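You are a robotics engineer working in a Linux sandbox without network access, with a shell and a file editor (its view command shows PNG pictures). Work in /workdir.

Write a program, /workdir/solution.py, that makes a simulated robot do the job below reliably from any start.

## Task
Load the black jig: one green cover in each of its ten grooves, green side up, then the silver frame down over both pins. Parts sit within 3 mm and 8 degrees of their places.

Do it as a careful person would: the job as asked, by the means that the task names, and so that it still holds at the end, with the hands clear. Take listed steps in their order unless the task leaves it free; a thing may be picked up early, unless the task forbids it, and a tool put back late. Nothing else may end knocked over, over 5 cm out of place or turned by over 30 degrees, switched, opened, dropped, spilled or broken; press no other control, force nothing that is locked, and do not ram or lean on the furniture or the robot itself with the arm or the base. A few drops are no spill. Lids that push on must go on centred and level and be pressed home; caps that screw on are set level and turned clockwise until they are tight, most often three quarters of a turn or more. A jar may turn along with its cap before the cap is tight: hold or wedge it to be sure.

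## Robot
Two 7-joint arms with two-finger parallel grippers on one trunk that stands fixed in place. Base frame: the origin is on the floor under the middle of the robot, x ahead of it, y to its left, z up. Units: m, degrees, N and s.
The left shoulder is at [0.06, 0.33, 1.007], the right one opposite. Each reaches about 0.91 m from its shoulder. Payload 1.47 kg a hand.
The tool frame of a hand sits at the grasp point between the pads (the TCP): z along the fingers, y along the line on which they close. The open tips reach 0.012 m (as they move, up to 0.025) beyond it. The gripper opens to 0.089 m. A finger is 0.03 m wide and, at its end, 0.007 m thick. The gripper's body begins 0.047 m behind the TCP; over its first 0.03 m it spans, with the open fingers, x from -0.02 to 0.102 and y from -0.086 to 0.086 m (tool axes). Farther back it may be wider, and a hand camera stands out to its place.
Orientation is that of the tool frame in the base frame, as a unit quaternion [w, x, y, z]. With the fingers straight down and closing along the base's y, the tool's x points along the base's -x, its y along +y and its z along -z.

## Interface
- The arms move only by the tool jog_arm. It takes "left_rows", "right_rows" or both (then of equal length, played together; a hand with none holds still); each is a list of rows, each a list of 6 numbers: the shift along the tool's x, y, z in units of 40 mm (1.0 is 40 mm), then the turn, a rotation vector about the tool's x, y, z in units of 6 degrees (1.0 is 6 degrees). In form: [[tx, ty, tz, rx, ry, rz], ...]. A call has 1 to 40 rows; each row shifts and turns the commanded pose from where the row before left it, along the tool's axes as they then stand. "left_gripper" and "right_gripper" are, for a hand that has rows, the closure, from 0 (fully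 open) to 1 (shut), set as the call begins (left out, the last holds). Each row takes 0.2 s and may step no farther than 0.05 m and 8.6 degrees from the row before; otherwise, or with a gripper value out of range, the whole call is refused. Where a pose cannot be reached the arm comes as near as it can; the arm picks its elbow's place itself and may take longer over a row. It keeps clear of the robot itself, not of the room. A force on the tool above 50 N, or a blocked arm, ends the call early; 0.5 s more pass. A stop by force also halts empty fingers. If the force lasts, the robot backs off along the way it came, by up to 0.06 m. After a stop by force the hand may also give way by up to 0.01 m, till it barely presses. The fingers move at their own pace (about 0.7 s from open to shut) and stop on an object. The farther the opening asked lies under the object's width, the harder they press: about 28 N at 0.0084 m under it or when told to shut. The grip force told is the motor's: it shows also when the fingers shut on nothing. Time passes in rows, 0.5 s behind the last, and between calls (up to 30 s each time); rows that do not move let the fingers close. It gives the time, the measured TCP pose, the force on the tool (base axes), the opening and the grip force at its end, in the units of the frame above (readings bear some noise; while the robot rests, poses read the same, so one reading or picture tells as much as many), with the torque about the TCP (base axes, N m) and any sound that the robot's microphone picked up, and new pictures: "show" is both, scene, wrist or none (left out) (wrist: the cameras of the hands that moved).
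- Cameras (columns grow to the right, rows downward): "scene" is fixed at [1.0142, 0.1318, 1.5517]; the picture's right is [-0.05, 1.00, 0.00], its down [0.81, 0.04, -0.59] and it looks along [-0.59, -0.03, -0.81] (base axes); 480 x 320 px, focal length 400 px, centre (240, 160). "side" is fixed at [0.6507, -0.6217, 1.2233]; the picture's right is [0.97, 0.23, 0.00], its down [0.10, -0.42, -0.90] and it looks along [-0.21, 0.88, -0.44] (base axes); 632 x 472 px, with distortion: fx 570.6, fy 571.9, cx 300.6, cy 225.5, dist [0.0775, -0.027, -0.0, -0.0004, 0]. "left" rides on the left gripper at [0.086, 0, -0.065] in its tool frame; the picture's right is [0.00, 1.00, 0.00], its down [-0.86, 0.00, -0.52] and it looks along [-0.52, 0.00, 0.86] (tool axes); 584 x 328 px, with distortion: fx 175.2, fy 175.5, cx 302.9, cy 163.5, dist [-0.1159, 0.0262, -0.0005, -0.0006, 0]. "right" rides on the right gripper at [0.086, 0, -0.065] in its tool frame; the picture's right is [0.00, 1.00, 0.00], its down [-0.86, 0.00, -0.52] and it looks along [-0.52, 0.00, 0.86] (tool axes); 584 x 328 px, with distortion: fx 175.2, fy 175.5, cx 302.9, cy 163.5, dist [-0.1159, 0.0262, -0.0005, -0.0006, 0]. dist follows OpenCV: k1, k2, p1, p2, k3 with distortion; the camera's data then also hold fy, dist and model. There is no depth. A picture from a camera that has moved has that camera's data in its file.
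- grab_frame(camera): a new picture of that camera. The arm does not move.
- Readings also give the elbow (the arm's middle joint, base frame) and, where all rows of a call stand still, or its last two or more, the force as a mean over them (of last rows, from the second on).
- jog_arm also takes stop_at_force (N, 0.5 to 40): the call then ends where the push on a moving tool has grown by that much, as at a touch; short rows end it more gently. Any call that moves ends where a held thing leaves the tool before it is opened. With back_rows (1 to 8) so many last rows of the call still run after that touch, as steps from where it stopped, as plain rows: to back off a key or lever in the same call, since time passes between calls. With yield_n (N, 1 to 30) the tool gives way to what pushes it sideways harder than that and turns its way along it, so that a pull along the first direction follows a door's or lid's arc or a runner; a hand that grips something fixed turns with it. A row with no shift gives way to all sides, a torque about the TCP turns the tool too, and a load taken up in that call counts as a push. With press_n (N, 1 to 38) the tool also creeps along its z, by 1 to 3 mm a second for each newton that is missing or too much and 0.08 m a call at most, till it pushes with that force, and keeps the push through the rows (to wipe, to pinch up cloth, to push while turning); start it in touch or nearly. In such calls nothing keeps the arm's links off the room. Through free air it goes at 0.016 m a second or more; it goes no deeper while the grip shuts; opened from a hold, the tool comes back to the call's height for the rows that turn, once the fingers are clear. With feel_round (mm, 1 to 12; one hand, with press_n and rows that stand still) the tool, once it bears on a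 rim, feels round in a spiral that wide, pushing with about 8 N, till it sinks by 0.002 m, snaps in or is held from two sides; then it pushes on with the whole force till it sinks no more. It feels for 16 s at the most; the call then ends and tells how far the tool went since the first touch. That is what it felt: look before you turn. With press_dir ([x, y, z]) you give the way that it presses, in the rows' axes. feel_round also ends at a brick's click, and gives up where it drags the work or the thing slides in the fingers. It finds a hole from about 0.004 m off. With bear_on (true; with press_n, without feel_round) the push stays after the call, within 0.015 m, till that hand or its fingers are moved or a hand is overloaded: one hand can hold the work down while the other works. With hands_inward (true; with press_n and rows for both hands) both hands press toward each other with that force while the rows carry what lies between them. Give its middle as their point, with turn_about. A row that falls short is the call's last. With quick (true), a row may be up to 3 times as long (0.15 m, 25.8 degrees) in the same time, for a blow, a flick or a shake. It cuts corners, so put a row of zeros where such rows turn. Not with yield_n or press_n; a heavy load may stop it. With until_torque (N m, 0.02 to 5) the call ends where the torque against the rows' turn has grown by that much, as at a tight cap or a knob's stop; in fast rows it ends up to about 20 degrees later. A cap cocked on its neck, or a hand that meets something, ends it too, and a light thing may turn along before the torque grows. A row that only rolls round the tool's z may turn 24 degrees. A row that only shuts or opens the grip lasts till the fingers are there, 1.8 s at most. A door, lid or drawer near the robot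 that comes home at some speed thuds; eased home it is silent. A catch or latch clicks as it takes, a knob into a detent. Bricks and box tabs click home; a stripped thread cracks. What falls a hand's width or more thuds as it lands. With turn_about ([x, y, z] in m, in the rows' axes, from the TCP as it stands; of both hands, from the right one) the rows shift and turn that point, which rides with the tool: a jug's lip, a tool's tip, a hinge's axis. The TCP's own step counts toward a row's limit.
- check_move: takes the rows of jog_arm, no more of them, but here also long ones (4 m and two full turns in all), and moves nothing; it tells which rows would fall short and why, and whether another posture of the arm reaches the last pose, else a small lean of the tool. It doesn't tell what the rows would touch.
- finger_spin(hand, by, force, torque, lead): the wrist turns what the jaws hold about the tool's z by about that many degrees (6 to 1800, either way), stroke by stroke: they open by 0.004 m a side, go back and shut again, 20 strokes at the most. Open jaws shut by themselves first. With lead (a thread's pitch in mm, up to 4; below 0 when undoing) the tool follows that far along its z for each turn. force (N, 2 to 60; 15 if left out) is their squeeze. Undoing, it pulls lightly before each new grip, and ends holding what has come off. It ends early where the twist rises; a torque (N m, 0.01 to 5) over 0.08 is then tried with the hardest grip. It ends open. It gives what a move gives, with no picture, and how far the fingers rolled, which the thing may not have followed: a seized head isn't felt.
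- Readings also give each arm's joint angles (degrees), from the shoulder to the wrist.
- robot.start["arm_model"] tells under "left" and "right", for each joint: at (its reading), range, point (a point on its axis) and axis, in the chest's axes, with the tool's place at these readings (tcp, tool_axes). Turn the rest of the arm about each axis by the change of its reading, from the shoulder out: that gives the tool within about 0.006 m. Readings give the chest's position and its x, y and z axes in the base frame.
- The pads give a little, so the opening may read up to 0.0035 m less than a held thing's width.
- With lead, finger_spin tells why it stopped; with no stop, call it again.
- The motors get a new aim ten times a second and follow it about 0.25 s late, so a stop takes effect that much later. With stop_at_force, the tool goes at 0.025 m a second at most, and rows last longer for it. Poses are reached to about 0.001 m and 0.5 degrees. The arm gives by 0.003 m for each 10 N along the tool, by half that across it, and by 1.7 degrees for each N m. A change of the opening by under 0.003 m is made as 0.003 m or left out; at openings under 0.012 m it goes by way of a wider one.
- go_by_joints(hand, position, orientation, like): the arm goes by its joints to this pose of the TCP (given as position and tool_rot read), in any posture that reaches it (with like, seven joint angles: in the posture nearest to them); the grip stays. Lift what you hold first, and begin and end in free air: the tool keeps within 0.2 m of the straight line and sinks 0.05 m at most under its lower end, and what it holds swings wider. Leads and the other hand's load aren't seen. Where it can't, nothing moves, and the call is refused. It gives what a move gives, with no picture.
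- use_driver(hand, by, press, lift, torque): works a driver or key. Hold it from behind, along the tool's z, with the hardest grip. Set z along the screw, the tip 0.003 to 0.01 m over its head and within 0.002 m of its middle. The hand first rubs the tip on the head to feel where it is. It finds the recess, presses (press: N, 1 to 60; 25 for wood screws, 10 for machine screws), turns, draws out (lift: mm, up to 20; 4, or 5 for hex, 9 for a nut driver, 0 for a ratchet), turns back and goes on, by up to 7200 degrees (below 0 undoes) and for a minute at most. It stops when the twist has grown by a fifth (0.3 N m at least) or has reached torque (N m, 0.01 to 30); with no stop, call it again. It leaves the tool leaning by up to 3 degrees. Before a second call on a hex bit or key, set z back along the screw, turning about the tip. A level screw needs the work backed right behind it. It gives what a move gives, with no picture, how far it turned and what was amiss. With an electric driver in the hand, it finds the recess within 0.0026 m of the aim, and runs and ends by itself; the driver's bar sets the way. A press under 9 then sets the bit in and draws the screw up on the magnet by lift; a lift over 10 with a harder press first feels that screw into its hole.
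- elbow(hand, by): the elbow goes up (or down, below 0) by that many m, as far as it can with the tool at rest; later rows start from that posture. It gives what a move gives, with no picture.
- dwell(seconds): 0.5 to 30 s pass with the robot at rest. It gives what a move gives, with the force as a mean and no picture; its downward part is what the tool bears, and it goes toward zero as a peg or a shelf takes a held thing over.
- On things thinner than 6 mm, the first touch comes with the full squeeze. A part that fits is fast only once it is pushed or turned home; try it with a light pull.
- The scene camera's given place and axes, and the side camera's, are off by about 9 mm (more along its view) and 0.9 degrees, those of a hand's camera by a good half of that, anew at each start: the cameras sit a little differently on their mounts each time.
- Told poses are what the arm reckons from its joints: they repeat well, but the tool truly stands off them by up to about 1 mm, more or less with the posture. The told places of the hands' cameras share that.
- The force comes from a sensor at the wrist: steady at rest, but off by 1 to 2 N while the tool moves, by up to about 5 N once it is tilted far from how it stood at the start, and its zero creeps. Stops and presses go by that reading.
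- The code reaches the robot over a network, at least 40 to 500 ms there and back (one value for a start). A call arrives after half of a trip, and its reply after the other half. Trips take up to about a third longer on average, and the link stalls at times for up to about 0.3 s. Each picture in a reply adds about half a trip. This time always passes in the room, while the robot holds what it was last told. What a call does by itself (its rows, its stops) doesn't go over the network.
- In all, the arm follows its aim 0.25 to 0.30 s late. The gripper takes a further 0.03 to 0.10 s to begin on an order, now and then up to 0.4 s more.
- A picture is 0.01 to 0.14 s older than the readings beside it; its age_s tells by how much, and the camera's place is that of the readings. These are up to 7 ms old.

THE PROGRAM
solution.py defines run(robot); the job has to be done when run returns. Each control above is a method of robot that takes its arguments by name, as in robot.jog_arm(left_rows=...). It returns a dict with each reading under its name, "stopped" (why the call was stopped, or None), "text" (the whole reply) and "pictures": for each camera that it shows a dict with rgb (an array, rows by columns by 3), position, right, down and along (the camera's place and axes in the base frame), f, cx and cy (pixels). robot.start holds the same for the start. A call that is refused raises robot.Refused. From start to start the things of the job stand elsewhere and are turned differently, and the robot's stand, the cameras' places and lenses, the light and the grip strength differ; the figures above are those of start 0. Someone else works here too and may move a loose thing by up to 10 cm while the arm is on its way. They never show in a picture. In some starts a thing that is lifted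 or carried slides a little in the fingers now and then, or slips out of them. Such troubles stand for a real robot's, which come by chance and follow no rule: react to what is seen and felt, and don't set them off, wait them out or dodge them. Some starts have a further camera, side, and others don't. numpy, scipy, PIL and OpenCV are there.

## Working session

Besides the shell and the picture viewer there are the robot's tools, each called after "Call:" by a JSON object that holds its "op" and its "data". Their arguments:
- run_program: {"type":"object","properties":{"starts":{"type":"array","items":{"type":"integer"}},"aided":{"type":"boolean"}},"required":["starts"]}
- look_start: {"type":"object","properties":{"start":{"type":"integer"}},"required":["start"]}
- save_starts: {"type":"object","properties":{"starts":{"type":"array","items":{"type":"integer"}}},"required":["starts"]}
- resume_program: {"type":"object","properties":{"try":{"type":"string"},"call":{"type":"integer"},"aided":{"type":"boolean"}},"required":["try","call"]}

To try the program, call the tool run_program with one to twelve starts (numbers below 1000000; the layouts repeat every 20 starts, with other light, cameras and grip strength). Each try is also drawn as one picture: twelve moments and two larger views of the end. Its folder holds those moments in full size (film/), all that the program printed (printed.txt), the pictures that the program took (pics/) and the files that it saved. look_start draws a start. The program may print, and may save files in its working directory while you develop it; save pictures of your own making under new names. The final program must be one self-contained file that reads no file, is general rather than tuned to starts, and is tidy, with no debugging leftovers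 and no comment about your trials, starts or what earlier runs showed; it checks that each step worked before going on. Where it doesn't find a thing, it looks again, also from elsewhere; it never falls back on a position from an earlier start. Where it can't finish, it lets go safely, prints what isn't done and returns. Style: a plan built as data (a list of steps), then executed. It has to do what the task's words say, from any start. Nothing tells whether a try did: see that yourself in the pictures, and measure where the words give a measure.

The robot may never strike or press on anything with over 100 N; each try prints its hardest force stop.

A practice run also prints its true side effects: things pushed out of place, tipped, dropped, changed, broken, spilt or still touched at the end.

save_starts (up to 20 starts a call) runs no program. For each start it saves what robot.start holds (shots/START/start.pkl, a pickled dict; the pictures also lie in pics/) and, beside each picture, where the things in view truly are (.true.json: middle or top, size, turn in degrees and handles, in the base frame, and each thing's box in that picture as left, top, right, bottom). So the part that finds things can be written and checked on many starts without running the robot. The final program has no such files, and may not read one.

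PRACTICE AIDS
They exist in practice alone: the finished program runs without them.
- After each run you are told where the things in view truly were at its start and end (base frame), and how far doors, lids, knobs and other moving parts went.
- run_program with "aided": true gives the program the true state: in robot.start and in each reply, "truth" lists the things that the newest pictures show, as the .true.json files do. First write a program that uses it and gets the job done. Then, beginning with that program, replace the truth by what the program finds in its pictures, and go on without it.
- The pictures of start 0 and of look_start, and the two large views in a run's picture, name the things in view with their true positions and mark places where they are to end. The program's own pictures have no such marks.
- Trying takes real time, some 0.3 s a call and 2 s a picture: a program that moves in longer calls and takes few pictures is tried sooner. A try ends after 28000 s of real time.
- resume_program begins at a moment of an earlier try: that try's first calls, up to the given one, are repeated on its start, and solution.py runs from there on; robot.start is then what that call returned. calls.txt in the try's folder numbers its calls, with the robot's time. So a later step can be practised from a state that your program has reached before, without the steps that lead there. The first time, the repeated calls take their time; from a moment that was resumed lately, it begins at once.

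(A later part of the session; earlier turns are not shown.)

Call:
{"op": "run_program", "data": {"starts": [36,37,38,39,41,42], "aided": true}}

```text
start 36: the program ran to its end; ended at 1119 s after 552 calls; force stops 0; side effects: none; picture: runs/018_start36/film.png
truly, at the start (base frame, m): black grooved jig middle [0.589, 0.001, 0.777], turned -84.0 degrees; green cover middle [0.487, 0.125, 0.774], turned -4.0 degrees; green cover middle [0.482, 0.085, 0.774], turned -2.0 degrees; green cover middle [0.479, 0.045, 0.774], turned -2.0 degrees; green cover middle [0.477, 0.004, 0.774], turned -4.0 degrees; green cover middle [0.473, -0.036, 0.774], turned -7.0 degrees; green cover middle [0.472, -0.076, 0.774], turned -4.0 degrees; green cover middle [0.468, -0.116, 0.774], turned -2.0 degrees; green cover middle [0.465, -0.154, 0.774], turned -5.0 degrees; green cover middle [0.462, -0.195, 0.774], turned -6.0 degrees; green cover middle [0.46, -0.235, 0.774], turned -7.0 degrees; hold-down frame middle [0.61, -0.231, 0.764], turned 61.0 degrees; ribbed cover rest middle [0.473, -0.055, 0.766], turned -95.0 degrees; plastic cover middle [0.698, 0.28, 0.776], turned -90.0 degrees; hand roller middle [0.71, 0.062, 0.772], turned -90.0 degrees; press lever middle [0.809, -0.22, 1.078], turned to -0.0 degrees (shut 0.0, open 80.0)
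truly, at the end (base frame, m): black grooved jig middle [0.589, 0.001, 0.777], turned -84.0 degrees; green cover middle [0.584, 0.067, 0.776], turned 7.0 degrees; green cover middle [0.585, 0.052, 0.776], turned 6.0 degrees; green cover middle [0.586, 0.038, 0.776], turned 6.0 degrees; green cover middle [0.588, 0.023, 0.776], turned 6.0 degrees; green cover middle [0.589, 0.008, 0.776], turned 6.0 degrees; green cover middle [0.59, -0.006, 0.776], turned 6.0 degrees; green cover middle [0.593, -0.021, 0.776], turned 6.0 degrees; green cover middle [0.595, -0.036, 0.776], turned 7.0 degrees; green cover middle [0.595, -0.051, 0.776], turned 6.0 degrees; green cover middle [0.596, -0.065, 0.776], turned 7.0 degrees; hold-down frame middle [0.54, -0.008, 0.776], turned 90.0 degrees; plastic cover middle [0.699, 0.444, 0.776], turned -94.0 degrees; plastic cover middle [0.713, 0.442, 0.776], turned -94.0 degrees; plastic cover middle [0.728, 0.441, 0.776], turned -94.0 degrees; plastic cover middle [0.743, 0.442, 0.776], turned -94.0 degrees
truly, parts that move: press lever turns from 0 (shut) to 80 (open) degrees: -0 at the start, -0 to -0 on the way, -0 at the end; roller wheel turns from 0 (shut) to 360 (open) degrees: 0.4 at the start, 0.4 to 0.4 on the way, 0.4 at the end; press ram slides from 0 (shut) to 28 (open) mm: 0 at the start, 0 to 0 on the way, 0 at the end; clear key slides from 0 (shut) to 2 (open) mm: -0 at the start, -0 to -0 on the way, -0 at the end
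put the frame over the pins: injected drop
put the frame over the pins: the fingers met something on their way to the frame
put the frame over the pins: the fingers met something on their way to the frame
put the frame over the pins: the fingers met something on their way to the frame
put the frame over the pins: the fingers met something on their way to the frame
put the frame over the pins: the fingers met something on their way to the frame
put the frame over the pins: the fingers met something on their way to the frame
put the frame over the pins: the fingers met something on their way to the frame
put the frame over the pins: the fingers met something on their way to the frame
put the frame over the pins: the fingers met something on their way to the frame
Not done: put the frame over the pins

start 37: the program ran to its end; ended at 1488 s after 614 calls; force stops 0; side effects: none; picture: runs/018_start37/film.png
truly, at the start (base frame, m): black grooved jig middle [0.65, 0.23, 0.777], turned -90.0 degrees; green cover middle [0.511, 0.331, 0.774], turned 2.0 degrees; green cover middle [0.511, 0.292, 0.774], turned 4.0 degrees; green cover middle [0.512, 0.252, 0.774], turned 4.0 degrees; green cover middle [0.514, 0.21, 0.774], turned 1.0 degrees; green cover middle [0.514, 0.17, 0.774], turned -1.0 degrees; green cover middle [0.517, 0.13, 0.774], turned 1.0 degrees; green cover middle [0.517, 0.09, 0.774], turned 4.0 degrees; green cover middle [0.518, 0.051, 0.774], turned 1.0 degrees; green cover middle [0.519, 0.011, 0.774], turned 0.0 degrees; green cover middle [0.521, -0.03, 0.774], turned -1.0 degrees; hold-down frame middle [0.674, -0.027, 0.764], turned -58.0 degrees; ribbed cover rest middle [0.516, 0.151, 0.766], turned -89.0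 degrees; press lever middle [0.859, -0.02, 1.078], turned to -0.0 degrees (shut 0.0, open 80.0); plastic cover middle [0.748, 0.48, 0.776], turned -90.0 degrees; plastic cover middle [0.763, 0.481, 0.776], turned -90.0 degrees
truly, at the end (base frame, m): black grooved jig middle [0.65, 0.23, 0.777], turned -90.0 degrees; green cover middle [0.649, 0.296, 0.776], turned 0.0 degrees; green cover middle [0.65, 0.282, 0.776], turned 0.0 degrees; green cover middle [0.648, 0.267, 0.776], turned -1.0 degrees; green cover middle [0.649, 0.252, 0.776], turned 0.0 degrees; green cover middle [0.65, 0.238, 0.776], turned 0.0 degrees; green cover middle [0.65, 0.223, 0.776], turned 0.0 degrees; green cover middle [0.65, 0.208, 0.776], turned 0.0 degrees; green cover middle [0.651, 0.193, 0.776], turned 0.0 degrees; green cover middle [0.652, 0.178, 0.776], turned 0.0 degrees; green cover middle [0.652, 0.163, 0.776], turned -180.0 degrees; hold-down frame middle [0.651, 0.23, 0.782], turned -90.0 degrees; plastic cover middle [0.748, 0.48, 0.776], turned -90.0 degrees
truly, parts that move: press lever turns from 0 (shut) to 80 (open) degrees: -0 at the start, -0 to -0 on the way, -0 at the end; press ram slides from 0 (shut) to 28 (open) mm: 0 at the start, 0 to 0 on the way, 0 at the end; roller wheel turns from 0 (shut) to 360 (open) degrees: 0.4 at the start, 0.4 to 0.4 on the way, 0.4 at the end; clear key slides from 0 (shut) to 2 (open) mm: -0 at the start, -0 to -0 on the way, -0 at the end; plus-one key slides from 0 (shut) to 2 (open) mm: -0 at the start, -0 to -0 on the way, -0 at the end
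seat cover 5: injected drop
seat cover 10: injected drop
put the frame over the pins: injected drop
put the frame over the pins: the fingers met something on their way to the frame
put the frame over the pins: the fingers met something on their way to the frame
put the frame over the pins: the fingers met something on their way to the frame
put the frame over the pins: the fingers met something on their way to the frame
put the frame over the pins: the fingers met something on their way to the frame
put the frame over the pins: the left hand did not get where it was sent
put the frame over the pins: the left hand did not get where it was sent
put the frame over the pins: the jig is not where it was
Done: ten covers are seated and the frame is down over both pins.

start 38: the program ran to its end; ended at 864 s after 484 calls; force stops 0; side effects: none; picture: runs/018_start38/film.png
truly, at the start (base frame, m): black grooved jig middle [0.75, 0.13, 0.777], turned -90.0 degrees; green cover middle [0.635, 0.248, 0.774], turned 0.0 degrees; green cover middle [0.634, 0.208, 0.774], turned 2.0 degrees; green cover middle [0.633, 0.168, 0.774], turned 2.0 degrees; green cover middle [0.633, 0.127, 0.774], turned -1.0 degrees; green cover middle [0.633, 0.087, 0.774], turned -3.0 degrees; green cover middle [0.634, 0.047, 0.774], turned -1.0 degrees; green cover middle [0.633, 0.007, 0.774], turned 2.0 degrees; green cover middle [0.632, -0.032, 0.774], turned -1.0 degrees; green cover middle [0.632, -0.073, 0.774], turned -2.0 degrees; green cover middle [0.632, -0.113, 0.774], turned -3.0 degrees; hold-down frame middle [0.754, -0.118, 0.764], turned -89.0 degrees; ribbed cover rest middle [0.633, 0.067, 0.766], turned -91.0 degrees
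truly, at the end (base frame, m): black grooved jig middle [0.75, 0.13, 0.777], turned -90.0 degrees; green cover middle [0.752, 0.197, 0.776], turned 0.0 degrees; green cover middle [0.748, 0.182, 0.776], turned 0.0 degrees; green cover middle [0.749, 0.167, 0.776], turned 0.0 degrees; green cover middle [0.749, 0.152, 0.776], turned 0.0 degrees; green cover middle [0.75, 0.137, 0.776], turned 0.0 degrees; green cover middle [0.75, 0.123, 0.776], turned 0.0 degrees; green cover middle [0.749, 0.108, 0.776], turned 1.0 degrees; green cover middle [0.75, 0.093, 0.776], turned 0.0 degrees; green cover middle [0.75, 0.078, 0.776], turned -1.0 degrees; green cover middle [0.75, 0.063, 0.776], turned 0.0 degrees; hold-down frame middle [0.749, 0.13, 0.782], turned -90.0 degrees
truly, parts that move: roller wheel turns from 0 (shut) to 360 (open) degrees: 0.4 at the start, 0.4 to 0.4 on the way, 0.4 at the end; press ram slides from 0 (shut) to 28 (open) mm: 0 at the start, 0 to 0 on the way, 0 at the end; press lever turns from 0 (shut) to 80 (open) degrees: -0 at the start, -0 to -0 on the way, -0 at the end; clear key slides from 0 (shut) to 2 (open) mm: -0 at the start, -0 to -0 on the way, -0 at the end; plus-one key slides from 0 (shut) to 2 (open) mm: -0 at the start, -0 to -0 on the way, -0 at the end
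seat cover 2: injected drop
seat cover 2: the fingers met something on their way to the cover
seat cover 5: injected drop
put the frame over the pins: injected drop
Done: ten covers are seated and the frame is down over both pins.

start 39: the program ran to its end; ended at 522 s after 245 calls; force stops 0; side effects: none; picture: runs/018_start39/film.png
truly, at the start (base frame, m): black grooved jig middle [0.651, 0.276, 0.777], turned -95.0 degrees; green cover middle [0.507, 0.333, 0.774], turned 0.0 degrees; green cover middle [0.505, 0.294, 0.774], turned 2.0 degrees; green cover middle [0.505, 0.253, 0.774], turned 2.0 degrees; green cover middle [0.505, 0.212, 0.774], turned -1.0 degrees; green cover middle [0.504, 0.172, 0.774], turned -3.0 degrees; green cover middle [0.505, 0.132, 0.774], turned -1.0 degrees; green cover middle [0.504, 0.092, 0.774], turned 2.0 degrees; green cover middle [0.504, 0.053, 0.774], turned -1.0 degrees; green cover middle [0.503, 0.013, 0.774], turned -2.0 degrees; green cover middle [0.504, -0.028, 0.774], turned -3.0 degrees; hold-down frame middle [0.679, -0.085, 0.764], turned -85.0 degrees; ribbed cover rest middle [0.505, 0.153, 0.766], turned -91.0 degrees; plastic cover middle [0.748, 0.43, 0.776], turned -90.0 degrees; plastic cover middle [0.763, 0.43, 0.776], turned -90.0 degrees; press lever middle [0.859, -0.07, 1.078], turned to -0.0 degrees (shut 0.0, open 80.0)
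truly, at the end (base frame, m): black grooved jig middle [0.651, 0.276, 0.777], turned -95.0 degrees; green cover middle [0.658, 0.342, 0.776], turned -6.0 degrees; green cover middle [0.633, 0.335, 0.78], turned -34.0 degrees; green cover middle [0.505, 0.253, 0.774], turned 2.0 degrees; green cover middle [0.505, 0.212, 0.774], turned -1.0 degrees; green cover middle [0.504, 0.172, 0.774], turned -3.0 degrees; green cover middle [0.505, 0.132, 0.774], turned -1.0 degrees; green cover middle [0.504, 0.092, 0.774], turned 2.0 degrees; green cover middle [0.504, 0.053, 0.774], turned -1.0 degrees; green cover middle [0.503, 0.013, 0.774], turned -2.0 degrees; green cover middle [0.504, -0.028, 0.774], turned -3.0 degrees; hold-down frame middle [0.679, -0.085, 0.764], turned -85.0 degrees
truly, parts that move: press lever turns from 0 (shut) to 80 (open) degrees: -0 at the start, -0 to -0 on the way, -0 at the end; roller wheel turns from 0 (shut) to 360 (open) degrees: 0.4 at the start, 0.4 to 0.4 on the way, 0.4 at the end; press ram slides from 0 (shut) to 28 (open) mm: 0 at the start, 0 to 0 on the way, 0 at the end; clear key slides from 0 (shut) to 2 (open) mm: -0 at the start, -0 to -0 on the way, -0 at the end
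seat cover 2: injected drop
seat cover 2: the cover is not where it was
seat cover 2: the cover is not where it was
seat cover 2: the cover is not where it was
seat cover 2: the cover is not where it was
seat cover 2: the cover is not where it was
seat cover 2: the cover is not where it was
seat cover 2: the cover is not where it was
seat cover 2: the cover is not where it was
seat cover 2: the cover is not where it was
Not done: seat cover 2; seat cover 3; seat cover 4; seat cover 5; seat cover 6; seat cover 7; seat cover 8; seat cover 9; seat cover 10; check all ten covers; put the frame over the pins

start 41: the program ran to its end; ended at 1713 s after 659 calls; force stops 0; side effects: none; picture: runs/018_start41/film.png
truly, at the start (base frame, m): black grooved jig middle [0.62, 0.224, 0.777], turned 177.0 degrees; green cover middle [0.59, 0.139, 0.774], turned -3.0 degrees; green cover middle [0.586, 0.099, 0.774], turned -1.0 degrees; green cover middle [0.584, 0.059, 0.774], turned -1.0 degrees; green cover middle [0.582, 0.018, 0.774], turned -3.0 degrees; green cover middle [0.579, -0.022, 0.774], turned -6.0 degrees; green cover middle [0.578, -0.062, 0.774], turned -3.0 degrees; green cover middle [0.575, -0.102, 0.774], turned -1.0 degrees; green cover middle [0.573, -0.141, 0.774], turned -4.0 degrees; green cover middle [0.571, -0.181, 0.774], turned -5.0 degrees; green cover middle [0.569, -0.222, 0.774], turned -6.0 degrees; hold-down frame middle [0.722, -0.165, 0.764], turned -63.0 degrees; ribbed cover rest middle [0.579, -0.041, 0.766], turned -94.0 degrees
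truly, at the end (base frame, m): black grooved jig middle [0.611, 0.316, 0.777], turned 170.0 degrees; green cover middle [0.677, 0.305, 0.776], turned 81.0 degrees; green cover middle [0.662, 0.307, 0.776], turned 81.0 degrees; green cover middle [0.648, 0.31, 0.776], turned 80.0 degrees; green cover middle [0.633, 0.312, 0.776], turned 81.0 degrees; green cover middle [0.619, 0.315, 0.776], turned 80.0 degrees; green cover middle [0.581, 0.649, 0.762], turned -25.0 degrees; green cover middle [0.604, 0.317, 0.776], turned 81.0 degrees; green cover middle [0.589, 0.32, 0.776], turned 81.0 degrees; green cover middle [0.575, 0.323, 0.776], turned 81.0 degrees; green cover middle [0.56, 0.325, 0.776], turned 81.0 degrees; hold-down frame middle [0.722, -0.165, 0.764], turned -63.0 degrees
truly, parts that move: roller wheel turns from 0 (shut) to 360 (open) degrees: 0.4 at the start, 0.4 to 0.4 on the way, 0.4 at the end; press ram slides from 0 (shut) to 28 (open) mm: 0 at the start, 0 to 0 on the way, 0 at the end; press lever turns from 0 (shut) to 80 (open) degrees: -0 at the start, -0 to -0 on the way, -0 at the end; clear key slides from 0 (shut) to 2 (open) mm: -0 at the start, -0 to -0 on the way, -0 at the end
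calibrate the left hand: the bench was not felt where it was seen
seat cover 6: injected drop
seat cover 6: the upturned cover is not where it was
seat cover 10: the upturned cover is not where it was
seat cover 10: the upturned cover is not in the fingers
making room for another try: the left hand was stopped (stopped in row 3 (left hand): the held thing left the tool; the commanded pose is now the measured one)
seat cover 10: no loose cover was found
seat cover 10: no loose cover was found
seat cover 10: no loose cover was found
seat cover 10: no loose cover was found
seat cover 10: no loose cover was found
seat cover 10: no loose cover was found
seat cover 10: no loose cover was found
seat cover 10: no loose cover was found
Not done: seat cover 10; check all ten covers; put the frame over the pins

start 42: the program ran to its end; ended at 1050 s after 532 calls; force stops 0; side effects: none; picture: runs/018_start42/film.png
truly, at the start (base frame, m): black grooved jig middle [0.65, 0.08, 0.777], turned -90.0 degrees; green cover middle [0.51, 0.171, 0.774], turned 5.0 degrees; green cover middle [0.512, 0.131, 0.774], turned 7.0 degrees; green cover middle [0.515, 0.091, 0.774], turned 7.0 degrees; green cover middle [0.52, 0.05, 0.774], turned 5.0 degrees; green cover middle [0.523, 0.01, 0.774], turned 3.0 degrees; green cover middle [0.527, -0.03, 0.774], turned 5.0 degrees; green cover middle [0.53, -0.07, 0.774], turned 8.0 degrees; green cover middle [0.533, -0.109, 0.774], turned 5.0 degrees; green cover middle [0.537, -0.149, 0.774], turned 3.0 degrees; green cover middle [0.541, -0.189, 0.774], turned 3.0 degrees; hold-down frame middle [0.674, -0.18, 0.764], turned -60.0 degrees; ribbed cover rest middle [0.525, -0.01, 0.766], turned -85.0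 degrees; hand roller middle [0.76, 0.112, 0.772], turned -90.0 degrees; plastic cover middle [0.748, 0.33, 0.776], turned -90.0 degrees; roller wheel middle [0.76, 0.05, 0.775], turned to 0.4 degrees (shut 0.0, open 360.0)
truly, at the end (base frame, m): black grooved jig middle [0.65, 0.08, 0.777], turned -90.0 degrees; green cover middle [0.651, 0.146, 0.776], turned 0.0 degrees; green cover middle [0.65, 0.132, 0.776], turned 0.0 degrees; green cover middle [0.651, 0.117, 0.776], turned 0.0 degrees; green cover middle [0.65, 0.102, 0.776], turned 0.0 degrees; green cover middle [0.65, 0.088, 0.776], turned 0.0 degrees; green cover middle [0.652, 0.013, 0.776], turned 180.0 degrees; green cover middle [0.649, 0.073, 0.776], turned 0.0 degrees; green cover middle [0.651, 0.058, 0.776], turned -1.0 degrees; green cover middle [0.65, 0.043, 0.776], turned 0.0 degrees; green cover middle [0.65, 0.028, 0.776], turned 0.0 degrees; hold-down frame middle [0.65, 0.081, 0.782], turned 90.0 degrees
truly, parts that move: roller wheel turns from 0 (shut) to 360 (open) degrees: 0.4 at the start, 0.4 to 0.4 on the way, 0.4 at the end; press lever turns from 0 (shut) to 80 (open) degrees: -0 at the start, -0 to -0 on the way, -0 at the end; press ram slides from 0 (shut) to 28 (open) mm: 0 at the start, 0 to 0 on the way, 0 at the end; clear key slides from 0 (shut) to 2 (open) mm: -0 at the start, -0 to -0 on the way, -0 at the end; plus-one key slides from 0 (shut) to 2 (open) mm: -0 at the start, -0 to -0 on the way, -0 at the end; top small drawer unit drawer slides from 0 (shut) to 315 (open) mm: 0 at the start, 0 to 0 on the way, 0 at the end
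seat cover 4: injected drop
seat cover 6: injected drop
put the frame over the pins: injected drop
Done: ten covers are seated and the frame is down over both pins.
```

```bash
cd /workdir; ls; wc -l src/*; cat build.sh inj.sh ev.sh tr.sh
```

```text
__pycache__
ba0.py
body.py
build.sh
cam0.py
clean.py
clean_t.py
dbg.py
ev.sh
inj.sh
lib0.py
m.png
m_hand.png
m_scene.png
mont.py
pics
runs
shots
solution.py
src
src_v1
start0
summ.py
t1.py
t2.py
t3.py
t4.py
t5.py
t6.py
t7.py
t8.py
t_col.py
t_jig.py
t_route.py
t_sc.py
t_vis.py
tr.sh
  150 src/a_geometry.py
  437 src/b_vision.py
  140 src/c_hands.py
   63 src/d_routes.py
  538 src/e_job.py
   26 src/x_drop.py
   18 src/x_flip.py
   26 src/x_inject.py
   15 src/x_pins.py
   78 src/z_debug.py
 1491 total
#!/bin/bash
cd /workdir
cat src/a_geometry.py src/b_vision.py src/c_hands.py src/d_routes.py src/e_job.py > clean.py
if [ "$1" = clean ]; then cp clean.py solution.py; else cat clean.py src/z_debug.py > solution.py; fi
python -m py_compile solution.py && wc -l solution.py
#!/bin/bash
./build.sh >/dev/null; (echo "INJECT, COVER_P, FRAME_P = $1, $2, $3"; cat src/x_inject.py) >> solution.py; python -m py_compile solution.py
#!/bin/bash
# events of runs
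for d in runs/$1*; do echo "== $d"; grep -E "INJECT|LIES|TROUBLE|STOP|DO [^p]|DO put|MOVED|unseated" $d/debug.txt | grep -v "tip 0.7[56][09].*0.01[23]" | cut -c1-${3:-120} | head -${2:-30}; done
#!/bin/bash
# usage: tr.sh run-prefix [lines before]
for d in runs/$1*; do echo "== $d"; grep -B${2:-4} TROUBLE $d/debug.txt | cut -c1-215; grep -E "STOP|MOVED|SOUND|TEXT" $d/debug.txt | cut -c1-150; done
```

```bash
cd /workdir; cat src/a_geometry.py src/b_vision.py
```

```text
"""Load the black jig: a green cover into each of its ten grooves, then the frame over both pins.

Everything is found with the hand cameras, by fitting the outlines of the parts to the pictures.
Poses are 4 x 4 matrices, lengths are in metres and angles in degrees.
"""
import itertools
from collections import namedtuple
from dataclasses import dataclass, replace
from typing import Callable

import cv2
import numpy as np
from scipy.spatial.transform import Rotation

MM = 0.001

# Heights. Each hand feels for the bench and then reckons it to be at BENCH.
BENCH = 0.760
RAIL_TOP = BENCH + 12 * MM
JIG_TOP = BENCH + 15 * MM
COVER_SEAT = BENCH + 13 * MM
FRAME_SEAT = BENCH + 18 * MM  # the top of the seated covers
PIN_TOP = BENCH + 35 * MM
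CLEAR = PIN_TOP + 8 * MM

# The parts. A part's pose is that of the middle of its underside, with x along its length.
GROOVES = 10
GROOVE_PITCH = 14.8 * MM
COVER_WIDTH = 13.2 * MM
FRAME_WIDTH, FRAME_HEIGHT, FRAME_END_BAR = 56 * MM, 8 * MM, 20 * MM
PIN_PLACE = 88 * MM

# The robot.
FULL_OPENING = 0.0888
FINGER_HALF_WIDTH = 15 * MM
WRIST_BEHIND, WRIST_ASIDE = 0.247, 0.076
EASY_STRETCH, FULL_STRETCH = 0.620, 0.641
WRIST_TURN = 140


class Trouble(Exception):
    """A step did not work out."""


# ---------------------------------------------------------------- geometry

def rigid(shift=(0, 0, 0), turn=(0, 0, 0)):
    pose = np.eye(4)
    pose[:3, :3] = Rotation.from_rotvec(turn, degrees=True).as_matrix()
    pose[:3, 3] = shift
    return pose


def level(x, y, z, yaw):
    return rigid((x, y, z), (0, 0, yaw))


def inverse(pose):
    return np.linalg.inv(pose)


def moved(pose, points):
    return np.asarray(points, float) @ pose[:3, :3].T + pose[:3, 3]


def shifted(pose, shift):
    return rigid(shift) @ pose


def raised(pose, by):
    return shifted(pose, (0, 0, by))


def at_height(pose, z):
    return raised(pose, z - pose[2, 3])


def heading(pose):
    """The direction that the pose's x has, or had before a lean about its y."""
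    side = pose[:2, 1] * np.sign(pose[2, 2])
    return np.degrees(np.arctan2(-side[0], side[1]))


def laid_flat(pose, z):
    return level(*pose[:2, 3], z, heading(pose))


def wrapped(angle, period=360):
    return (angle + period / 2) % period - period / 2


def tilt(pose):
    return np.degrees(np.arccos(min(1.0, abs(pose[2, 2]))))


def twisted(pose, twist):
    """The pose after a shift (mm) and a turn (degrees) in its own axes."""
    return pose @ rigid(twist[:3] * MM, twist[3:])


def twist_between(first, second):
    step = inverse(first) @ second
    return np.r_[step[:3, 3] / MM, Rotation.from_matrix(step[:3, :3]).as_rotvec(degrees=True)]


def is_near(first, second, distance, angle):
    twist = twist_between(first, second)
    return np.linalg.norm(twist[:3]) * MM <= distance and np.linalg.norm(twist[3:]) <= angle


def apart(first, second):
    """The distance between two poses, seen from above."""
    return np.linalg.norm(first[:2, 3] - second[:2, 3])


def both_ways(pose):
    return [pose, pose @ rigid(turn=(0, 0, 180))]


def turned_like(pose, other):
    return max(both_ways(pose), key=lambda way: way[:3, 0] @ other[:3, 0])


def box(xs, ys, zs):
    return np.array(list(itertools.product(xs, ys, zs)), float)


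def tip_reach(opening):
    """How far the fingertips stand beyond the TCP: the fingers swing on links."""
    link = 55 * MM
    return 25.5 * MM - link + np.sqrt(link ** 2 - (opening / 2 - 9 * MM) ** 2)


def tool_for(corner, lean, opening):
    """The tool pose that has the fingertips' lower corner at a pose whose x points to the camera.

    A lean raises the camera.
    """
    return (corner @ rigid(turn=(180, 0, 0)) @ rigid(turn=(0, lean, 0))
            @ rigid((FINGER_HALF_WIDTH, 0, -tip_reach(opening))))


def tip_height(tool, opening):
    return moved(tool, box((-FINGER_HALF_WIDTH, FINGER_HALF_WIDTH), (0,), (tip_reach(opening),)))[:, 2].min()


def groove_pose(jig, number):
    return jig @ level((number - (GROOVES - 1) / 2) * GROOVE_PITCH, 0, COVER_SEAT - BENCH, 90)


# ---------------------------------------------------------------- the parts' looks

# Pictures are scaled so that the bench's green has this brightness.
BENCH_BRIGHTNESS = 120


def ramp(value, none, full):
    return np.clip((value - none) / (full - none), 0, 1)


def cover_coloured(rgb):
    red, green, blue = np.moveaxis(rgb, -1, 0)
    return ramp(2 * (green - np.maximum(red, blue)) / (green + BENCH_BRIGHTNESS), 0.26, 0.42)


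def cover_or_glare(rgb):
    return np.maximum(cover_coloured(rgb), ramp(rgb[..., 1], 180, 220))


def back_coloured(rgb):
    return ramp(np.minimum(rgb[..., 0], rgb[..., 2] + 25), 135, 215)


def bench_coloured(rgb):
    red, green, blue = np.moveaxis(rgb + 4.0, -1, 0)
    return ramp(red / green, 0.82, 0.62) * ramp(blue / green, 1.25, 1.1) * (1 - cover_coloured(rgb))


def jig_coloured(rgb):
    dark = ramp(rgb[..., 1] / BENCH_BRIGHTNESS, 1.0, 0.8)
    return np.maximum(dark * (1 - bench_coloured(rgb)), cover_coloured(rgb) / 2 + cover_or_glare(rgb) / 2)


def frame_coloured(rgb):
    bright = ramp(rgb[..., 1] / BENCH_BRIGHTNESS, 0.55, 0.8)
    return bright * (1 - bench_coloured(rgb)) * (1 - cover_coloured(rgb))


def jig_contrast(rgb):
    """High on the jig's top; low on the bench, on the walls that mirror it, and in glare."""
    return np.minimum(rgb @ (1.0, -0.6, 0.0), 0.8 * (BENCH_BRIGHTNESS - rgb[..., 1])).clip(min=-35)


def frame_contrast(rgb):
    return rgb @ (0.8, -0.6, 0.4)


def cover_contrast(rgb):
    return rgb @ (0.0, 1.0, -1.0)


def back_contrast(rgb):
    return rgb[..., 0]


def edge(start, end, spacing=2.5):
    """Samples (x, y, normal x, normal y) along an edge given in mm; the part lies to its left."""
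    start, end = np.array(start, float), np.array(end, float)
    length = np.linalg.norm(end - start)
    count = max(2, round(length / spacing))
    along = (np.arange(count)[:, None] + 0.5) / count
    dx, dy = (end - start) / length
    return np.c_[(start + along * (end - start)) * MM, np.tile((dy, -dx), (count, 1))]


def arc(centre_x, radius, angles):
    """Samples on a circle about a point of the x axis, in mm; a negative radius makes a hole."""
    normals = np.c_[np.cos(np.radians(angles)), np.sin(np.radians(angles))]
    return np.c_[((centre_x, 0) + abs(radius) * normals) * MM, np.sign(radius) * normals]


def mirrored(*quarter):
    return np.vstack([np.vstack(quarter) * (x, y, x, y) for x in (1, -1) for y in (1, -1)])


# How far a fit may go from its guess: shifts in mm and turns in degrees, in the part's axes.
LYING = (30, 30, 0.01, 0.01, 0.01, 20)
LEVEL = (30, 30, 10, 0.01, 0.01, 20)
PITCHED = (30, 30, 10, 0.01, 10, 20)
ANYHOW = (30, 30, 10, 6, 6, 20)
PINCHED = (30, 30, 1, 0.01, 1, 20)
MOUNT_PLAY = (4, 4, 4, 0.3, 0.3, 0.3)
MOUNT_FIXED = (0.001,) * 6


@dataclass(eq=False)
class Shape:
    """What a part looks like."""
    name: str
    outline: np.ndarray  # samples of its edges
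    height: float  # of the outline above its underside
    slabs: tuple  # half lengths and half widths in mm that add to (1) or cut (-1) its plan
    contrast: Callable  # a measure of pixels that falls outward across the outline
    coloured: Callable  # how well pixels fit the part, from 0 to 1
    purity: float  # the least share of its top that has that colour
    usual_z: float
    freedom: tuple

    def __post_init__(self):
        self.half_length, self.half_width, _ = np.max(self.slabs, axis=0) * MM


JIG = Shape("jig",
            mirrored(edge((79, 36), (0, 36)), edge((84, 24), (84, 32)),
                     edge((96, 18), (88, 18)), edge((98, 0), (98, 16), 1.5)),
            JIG_TOP - BENCH, ((84, 36, 1), (98, 18, 1)), jig_contrast, jig_coloured, 0.78, BENCH, LEVEL)
FRAME = Shape("frame",
              mirrored(edge((96, 28), (0, 28)), edge((98, 0), (98, 26)), edge((0, 16), (76, 16)),
                       edge((78, 14), (78, 0)), arc(88, -3.7, range(15, 180, 30))),
              FRAME_HEIGHT, ((98, 28, 1), (78, 16, -1)), frame_contrast, frame_coloured, 0.85, BENCH, ANYHOW)
COVER = Shape("cover",
              mirrored(edge((23.5, 6.25), (0, 6.25)), arc(23.9, 6.2, (22, 36, 50, 70))),
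              3.5 * MM, ((31, 6.5, 1),), cover_contrast, cover_coloured, 0.55, RAIL_TOP, PITCHED)
UPTURNED = replace(COVER, name="upturned cover", contrast=back_contrast, coloured=back_coloured)


# ---------------------------------------------------------------- pictures

# The part of the bench that the hands can reach: its middle and its half size.
WORK_AREA = level(0.64, 0.05, BENCH, 0), (0.30, 0.52)


class Lens:
    """A hand camera: its lens and its pose in the tool frame."""

    def __init__(self, picture, tool):
        self.focal = np.array([picture["f"], picture.get("fy", picture["f"])])
        self.centre = np.array([picture["cx"], picture["cy"]])
        self.distortion = picture.get("dist", (0, 0, 0, 0, 0))
        axes = np.array([picture["right"], picture["down"], picture["along"]]).T
        camera = rigid(picture["position"], Rotation.from_matrix(axes).as_rotvec(degrees=True))
        self.mount = inverse(tool) @ camera

    def project(self, points):
        """Pixels of points given in the tool frame."""
        local = moved(inverse(self.mount), points)
        depth = np.maximum(local[..., 2], np.hypot(local[..., 0], local[..., 1]) / 3 + 1e-6)
        x, y = local[..., 0] / depth, local[..., 1] / depth
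        k1, k2, p1, p2, k3 = self.distortion
        r2 = x * x + y * y
        scale = 1 + r2 * (k1 + r2 * (k2 + r2 * k3))
        bent = np.stack([x * scale + 2 * p1 * x * y + p2 * (r2 + 2 * x * x),
                         y * scale + p1 * (r2 + 2 * y * y) + 2 * p2 * x * y], -1)
        return self.centre + self.focal * bent


class View:
    """One picture of a hand camera, with the tool pose that it was taken from."""

    def __init__(self, rgb, lens, tool, opening):
        rgb = np.asarray(rgb, np.float32)
        bench = rgb[..., 1][bench_coloured(rgb) > 0.9]
        self.rgb = rgb * np.float32(BENCH_BRIGHTNESS / np.median(bench) if bench.size else 1)
        self.lens, self.tool, self.opening = lens, tool, opening
        self.hidden = np.zeros(self.rgb.shape[:2], np.uint8)
        self.hide_gripper()

    @property
    def eye(self):
        return (self.tool @ self.lens.mount)[:3, 3]

    def hide(self, corners):
        """Mark what a convex body (corners in the tool frame) hides."""
        outline = np.array([a + (b - a) * t for a, b in itertools.combinations(corners, 2)
                            for t in np.linspace(0, 1, 5)])
        hull = cv2.convexHull(np.round(self.lens.project(outline)).astype(np.int32))
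        cv2.fillConvexPoly(self.hidden, hull, 1)

    def hide_gripper(self):
        inner, tip = self.opening / 2 / MM, tip_reach(self.opening) / MM
        pad = box((-16, 16), (inner + 0.3, inner + 9), (tip + 1, tip - 12))
        finger = box((-16, 16), (inner + 0.3, inner + 14), (tip - 12, tip - 42))
        links = np.vstack([box((-18, 18), (inner + 2, inner + 26), (tip - 40, tip - 62)),
                           box((-18, 18), (inner / 2 + 6, inner / 2 + 52), (-66,))])
        for side in (1, -1):
            for body in (pad, finger, links):
                self.hide(body * (MM, side * MM, MM))
        self.hide(box((-20, 34), (-48, 48), (-52, -70)) * MM)

    def hide_held(self, shape, pose):
        """Mark what a part in the hand hides."""
        x, y = shape.half_length + 3 * MM, shape.half_width + 2 * MM
        self.hide(moved(inverse(self.tool) @ pose, box((-x, x), (-y, y), (0, shape.height + MM))))

    def project(self, points):
        return self.lens.project(moved(inverse(self.tool), points))

    def shows(self, points, pixels, slant=68):
        """Which points are in the picture, not hidden and not seen too flat."""
        rows, columns = self.hidden.shape
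        u, v = np.moveaxis(np.round(pixels).astype(int), -1, 0)
        inside = (u > 2) & (u < columns - 3) & (v > 2) & (v < rows - 3)
        free = self.hidden[np.clip(v, 0, rows - 1), np.clip(u, 0, columns - 1)] == 0
        sight = self.eye - points
        steep = np.hypot(sight[..., 0], sight[..., 1]) < np.tan(np.radians(slant)) * sight[..., 2]
        return inside & free & steep

    def sample(self, pixels):
        u, v = np.moveaxis(pixels.astype(np.float32), -1, 0)
        return cv2.remap(self.rgb, u, v, cv2.INTER_CUBIC, borderMode=cv2.BORDER_REPLICATE).clip(0, 255)


class Plan:
    """A picture laid onto a level plane: rows run along the plane's y, columns along its x."""

    def __init__(self, view, origin, half_x, half_y, cell):
        xs, ys = (np.arange(-half, half + cell / 2, cell) for half in (half_x, half_y))
        self.origin, self.cell = origin, cell
        self.points = moved(origin, np.stack(np.broadcast_arrays(xs, ys[:, None], 0.0), -1))
        pixels = view.project(self.points)
        self.seen, self.rgb = view.shows(self.points, pixels, 62), view.sample(pixels)

    def blank_covers(self, poses):
        for pose in poses:
            self.rgb[self.footprint(COVER, pose, 1.5 * MM)] = 0

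    def footprint(self, shape, pose, margin=0.0):
        x, y, _ = np.moveaxis(moved(inverse(pose), self.points), -1, 0)
        return slab_mask(shape, x, y, margin)


def slab_mask(shape, x, y, margin=0.0):
    mask = np.zeros(np.broadcast(x, y).shape, bool)
    for half_length, half_width, sign in shape.slabs:
        grown = sign * margin
        mask[(abs(x) <= half_length * MM + grown) & (abs(y) <= half_width * MM + grown)] = sign > 0
    return mask


def matches(plan, shape, count=14, least=0.35):
    """The poses at which a shape fits the colours of a plan best."""
    signal = ((2 * shape.coloured(plan.rgb) - 1) * plan.seen).astype(np.float32)
    rim = min(12 * MM, shape.half_width)
    reach = round((shape.half_length + 2 * rim) / plan.cell)
    steps = np.arange(-reach, reach + 1) * plan.cell
    best, best_yaw = np.full(signal.shape, -np.inf), np.zeros(signal.shape)
    for yaw in range(0, 180, 3):
        cos, sin = np.cos(np.radians(yaw)), np.sin(np.radians(yaw))
        x, y = cos * steps + sin * steps[:, None], cos * steps[:, None] - sin * steps
        inside = slab_mask(shape, x, y)
        around = slab_mask(shape, x, y, rim) & ~inside
        ends = around & (abs(x) > 0.75 * shape.half_length)
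        kernel = inside / inside.sum() - 0.7 * around / around.sum() - 0.3 * ends / ends.sum()
        score = cv2.filter2D(signal, -1, kernel.astype(np.float32) / 2, borderType=cv2.BORDER_CONSTANT)
        best_yaw[score > best] = yaw
        best = np.maximum(best, score)
    found = []
    while len(found) < count and best.max() >= least:
        cell = np.unravel_index(np.argmax(best), best.shape)
        found.append(level(*plan.points[cell][:2], shape.usual_z, heading(plan.origin) + best_yaw[cell]))
        best[plan.footprint(shape, found[-1], shape.half_width / 2 + 2 * MM)] = -np.inf
    return found


# ---------------------------------------------------------------- fitting outlines

# Which outline samples a view shows, at which of them an edge was found, and where it was found.
Edges = namedtuple("Edges", "view shown found points pixels normals")


def find_edges(view, shape, pose, radius):
    """Look for the outline of a part within so many pixels of where its pose puts it."""
    count = len(shape.outline)
    points = np.c_[shape.outline[:, :2], np.full(count, shape.height)]
    tangents = np.c_[-shape.outline[:, 3], shape.outline[:, 2], np.zeros(count)]
    world = moved(pose, points)
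    pixels = view.project(world)
    run = view.project(moved(pose, points + 0.1 * MM * tangents)) - pixels
    normals = np.c_[-run[:, 1], run[:, 0]] / (np.linalg.norm(run, axis=1, keepdims=True) + 1e-12)
    steps = np.arange(-radius - 1, radius + 1.01, 0.25)
    profile = shape.contrast(view.sample(pixels[:, None] + steps[:, None] * normals[:, None]))
    fall, steps = profile[:, :-6] - profile[:, 6:], steps[3:-3]
    peak = np.argmax(fall * np.exp(-0.5 * (steps / radius) ** 2), axis=1).clip(1, len(steps) - 2)
    before, top, after = (fall[np.arange(count), peak + k] for k in (-1, 0, 1))
    offset = steps[peak] + 0.125 * (before - after) / np.minimum(before - 2 * top + after, -1e-6)
    shown = view.shows(world, pixels)
    found = shown & (top > 7) & (top >= before) & (top >= after)
    pixels = pixels + offset[:, None] * normals
    return Edges(view, shown, found, points[found], pixels[found], normals[found])


def edge_errors(edges, pose):
    """Misfits in pixels, and their slopes for a twist of the part and one of the camera."""
    view = edges.view
    world = moved(pose, edges.points)
    pixels = view.project(world)
    errors = np.sum((pixels - edges.pixels) * edges.normals, axis=1)
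    slopes = np.stack([np.sum((view.project(world + axis * 1e-5) - pixels) * edges.normals, axis=1)
                       for axis in np.eye(3)], axis=1) / 1e-5

    def twist_slopes(frame):
        local = slopes @ frame[:3, :3]
        return np.c_[local * MM, np.radians(np.cross(moved(inverse(frame), world), local))]

    return errors, twist_slopes(pose), -twist_slopes(view.tool @ view.lens.mount)


def robust_step(errors, slopes, so_far, freedom, scale):
    """One step of least squares that gives little weight to stray edges."""
    weights = 1 / (1 + (errors / scale) ** 2)
    stiffness = 1 / np.square(freedom)
    return -np.linalg.solve(slopes.T @ (weights[:, None] * slopes) + np.diag(stiffness),
                            slopes.T @ (weights * errors) + stiffness * so_far)


# support: the share of the visible outline that lies on edges; shown: the share that is visible.
# Each is counted for the part's sides and for its ends, and the worse one is kept.
Fit = namedtuple("Fit", "pose support shown")


def judged(shape, sightings, pose):
    shown = np.array([edges.shown for edges in sightings])
    hits = np.array([edges.found for edges in sightings])
    hits[hits] = np.concatenate([abs(edge_errors(edges, pose)[0]) < 1.3 for edges in sightings])
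    ends = abs(shape.outline[:, 2]) > 0.6
    support = min(hits[:, group].sum() / max(1, shown[:, group].sum()) for group in (ends, ~ends))
    return Fit(pose, support, min(shown.any(axis=0)[group].mean() for group in (ends, ~ends)))


def fit(views, shape, guess, freedom=LYING, radius=6):
    """The pose near a guess at which a part's outline lies on the edges in the pictures."""
    pose = guess
    for reach in [radius] + [r for r in (10, 7, 5, 4, 3) if r < radius] + [2, 2]:
        sightings = [find_edges(view, shape, pose, reach) for view in views]
        for _ in range(3):
            terms = [edge_errors(edges, pose) for edges in sightings]
            errors, slopes = (np.concatenate([term[k] for term in terms]) for k in (0, 1))
            so_far = twist_between(guess, pose)
            pose = twisted(pose, robust_step(errors, slopes, so_far, freedom, 0.25 * reach))
    return judged(shape, sightings, pose)


def is_sure(found, support=0.4, shown=0.3):
    return found.support >= support and found.shown >= shown


def colour_share(view, shape, pose):
    """The share of a part's visible top that has the part's colour."""
    plan = Plan(view, pose @ rigid((0, 0, shape.height)), shape.half_length, shape.half_width, MM)
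    top = plan.seen & plan.footprint(shape, pose, -2 * MM)
    return shape.coloured(plan.rgb)[top].sum() / max(1, top.sum())


def search(view, shape, around, half_size, taken=()):
    """The poses of such parts near a place, best first, leaving out the covers at the taken poses."""
    plan = Plan(view, laid_flat(around, shape.usual_z + shape.height), *half_size, 1.5 * MM)
    plan.blank_covers(taken)
    fits = [fit([view], shape, guess, shape.freedom) for guess in matches(plan, shape)]
    return [found.pose for found in fits
            if is_sure(found, 0.35, 0.5) and -18 * MM < found.pose[2, 3] - BENCH < 45 * MM
            and colour_share(view, shape, found.pose) > shape.purity]


def bare_bench(view, around, half_size):
    """Points of the bench's plane, and how far bare bench is seen all round each."""
    plan = Plan(view, level(*around[:2, 3], BENCH, 0), *half_size, 3 * MM)
    bare = (bench_coloured(plan.rgb) > 0.8) & plan.seen
    return plan.points, cv2.distanceTransform(np.pad(bare, 1).astype(np.uint8), cv2.DIST_L2, 3)[1:-1, 1:-1] * plan.cell


def search_bench(view, shape, taken=()):
    """Search the whole work area, leaving out look-alikes beyond the bench's edges."""
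    points, room = bare_bench(view, *WORK_AREA)
    if room.max() < 9 * MM:
        return []
    edges = cv2.convexHull(points[room >= 9 * MM][:, :2].astype(np.float32))
    return [pose for pose in search(view, shape, *WORK_AREA, taken)
            if cv2.pointPolygonTest(edges, tuple(pose[:2, 3]), True) > -15 * MM]


def bare_spots(view, near, needed):
    """Places with so much bare bench around them, on the robot's side of a pose, the best first."""
    points, room = bare_bench(view, near, (0.3, 0.45))
    merit = 6 * np.minimum(room, needed + 20 * MM) - np.linalg.norm(points - near[:3, 3], axis=-1)
    usable = (room > needed) & (points[..., 0] < near[0, 3])
    return (level(*point, 0) for point in points[usable][np.argsort(-merit[usable])])


def ends_there(view, pose):
    """Whether a pale streak ends where a cover would; glare and the frame's bars go on."""
    plan = Plan(view, pose @ rigid((0, 0, COVER.height)), 43 * MM, 3 * MM, MM)
    along = np.median(plan.rgb[..., 0], axis=0)
    return max(along[:5].mean(), along[-5:].mean()) < 0.8 * np.median(along)


def search_upturned(view):
    frames = search_bench(view, FRAME)
    return [pose for pose in search_bench(view, UPTURNED) if ends_there(view, pose)
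            and not any(slab_mask(FRAME, *(inverse(frame) @ pose)[:2, 3], 4 * MM) for frame in frames)]


def triangulate(shape, seen, guess, freedom, mount_play=MOUNT_FIXED):
    """Solve for a part's pose, and for the camera's pose on the tool as far as that has play.

    seen holds one camera's views from several sides, each with the pose that fits it alone.
    Returns the part's pose and the misfit of the worst view in pixels.
    """
    lens = seen[0][0].lens
    told, pose = lens.mount, guess
    sightings = [find_edges(view, shape, alone, 2) for view, alone in seen]
    for scale in (8, 4, 2, 1, 0.5, 0.5, 0.5):
        terms = [edge_errors(edges, pose) for edges in sightings]
        errors, by_part, by_camera = (np.concatenate([term[k] for term in terms]) for k in range(3))
        so_far = np.r_[twist_between(guess, pose), twist_between(told, lens.mount)]
        step = robust_step(errors, np.c_[by_part, by_camera], so_far, freedom + mount_play, scale)
        pose, lens.mount = twisted(pose, step[:6]), twisted(lens.mount, step[6:])
    return pose, max(np.median(abs(edge_errors(edges, pose)[0])) for edges in sightings)


# ---------------------------------------------------------------- the grooves

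EMPTY, SEATED, UNSEATED = "empty", "seated", "unseated"


def groove_state(view, groove):
    """A cover is seated if it fills its groove: one that leans or has slid leaves a dark gap."""
    green = colour_share(view, COVER, groove)
    if green + colour_share(view, UPTURNED, groove) < 0.05:
        return EMPTY
    plan = Plan(view, raised(groove, COVER.height), 25 * MM, 5.25 * MM, 0.5 * MM)
    across = np.median(plan.rgb[..., 1], axis=1)
    along = np.max(plan.rgb[..., 1], axis=0)
    filled = min(across.min(), along.min()) > 0.5 * np.median(across)
    centred = is_near(groove, fit([view], COVER, groove).pose, 2.6 * MM, 2.5)
    return SEATED if green > 0.4 and filled and centred else UNSEATED


def cover_along(view, groove, taken):
    """The pose of a green cover that lies along a groove and mostly in it, or None."""
    plan = Plan(view, raised(groove, COVER.height), 70 * MM, 22 * MM, 0.7 * MM)
    plan.blank_covers(taken)
    for pose in matches(plan, COVER, 3):
        pose = at_height(turned_like(pose, groove), COVER_SEAT)
        along, across, _, _, _, turn = abs(twist_between(groove, pose))
        if along < 25 and across < 6 and turn < 7:
            return pose
    return None
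```

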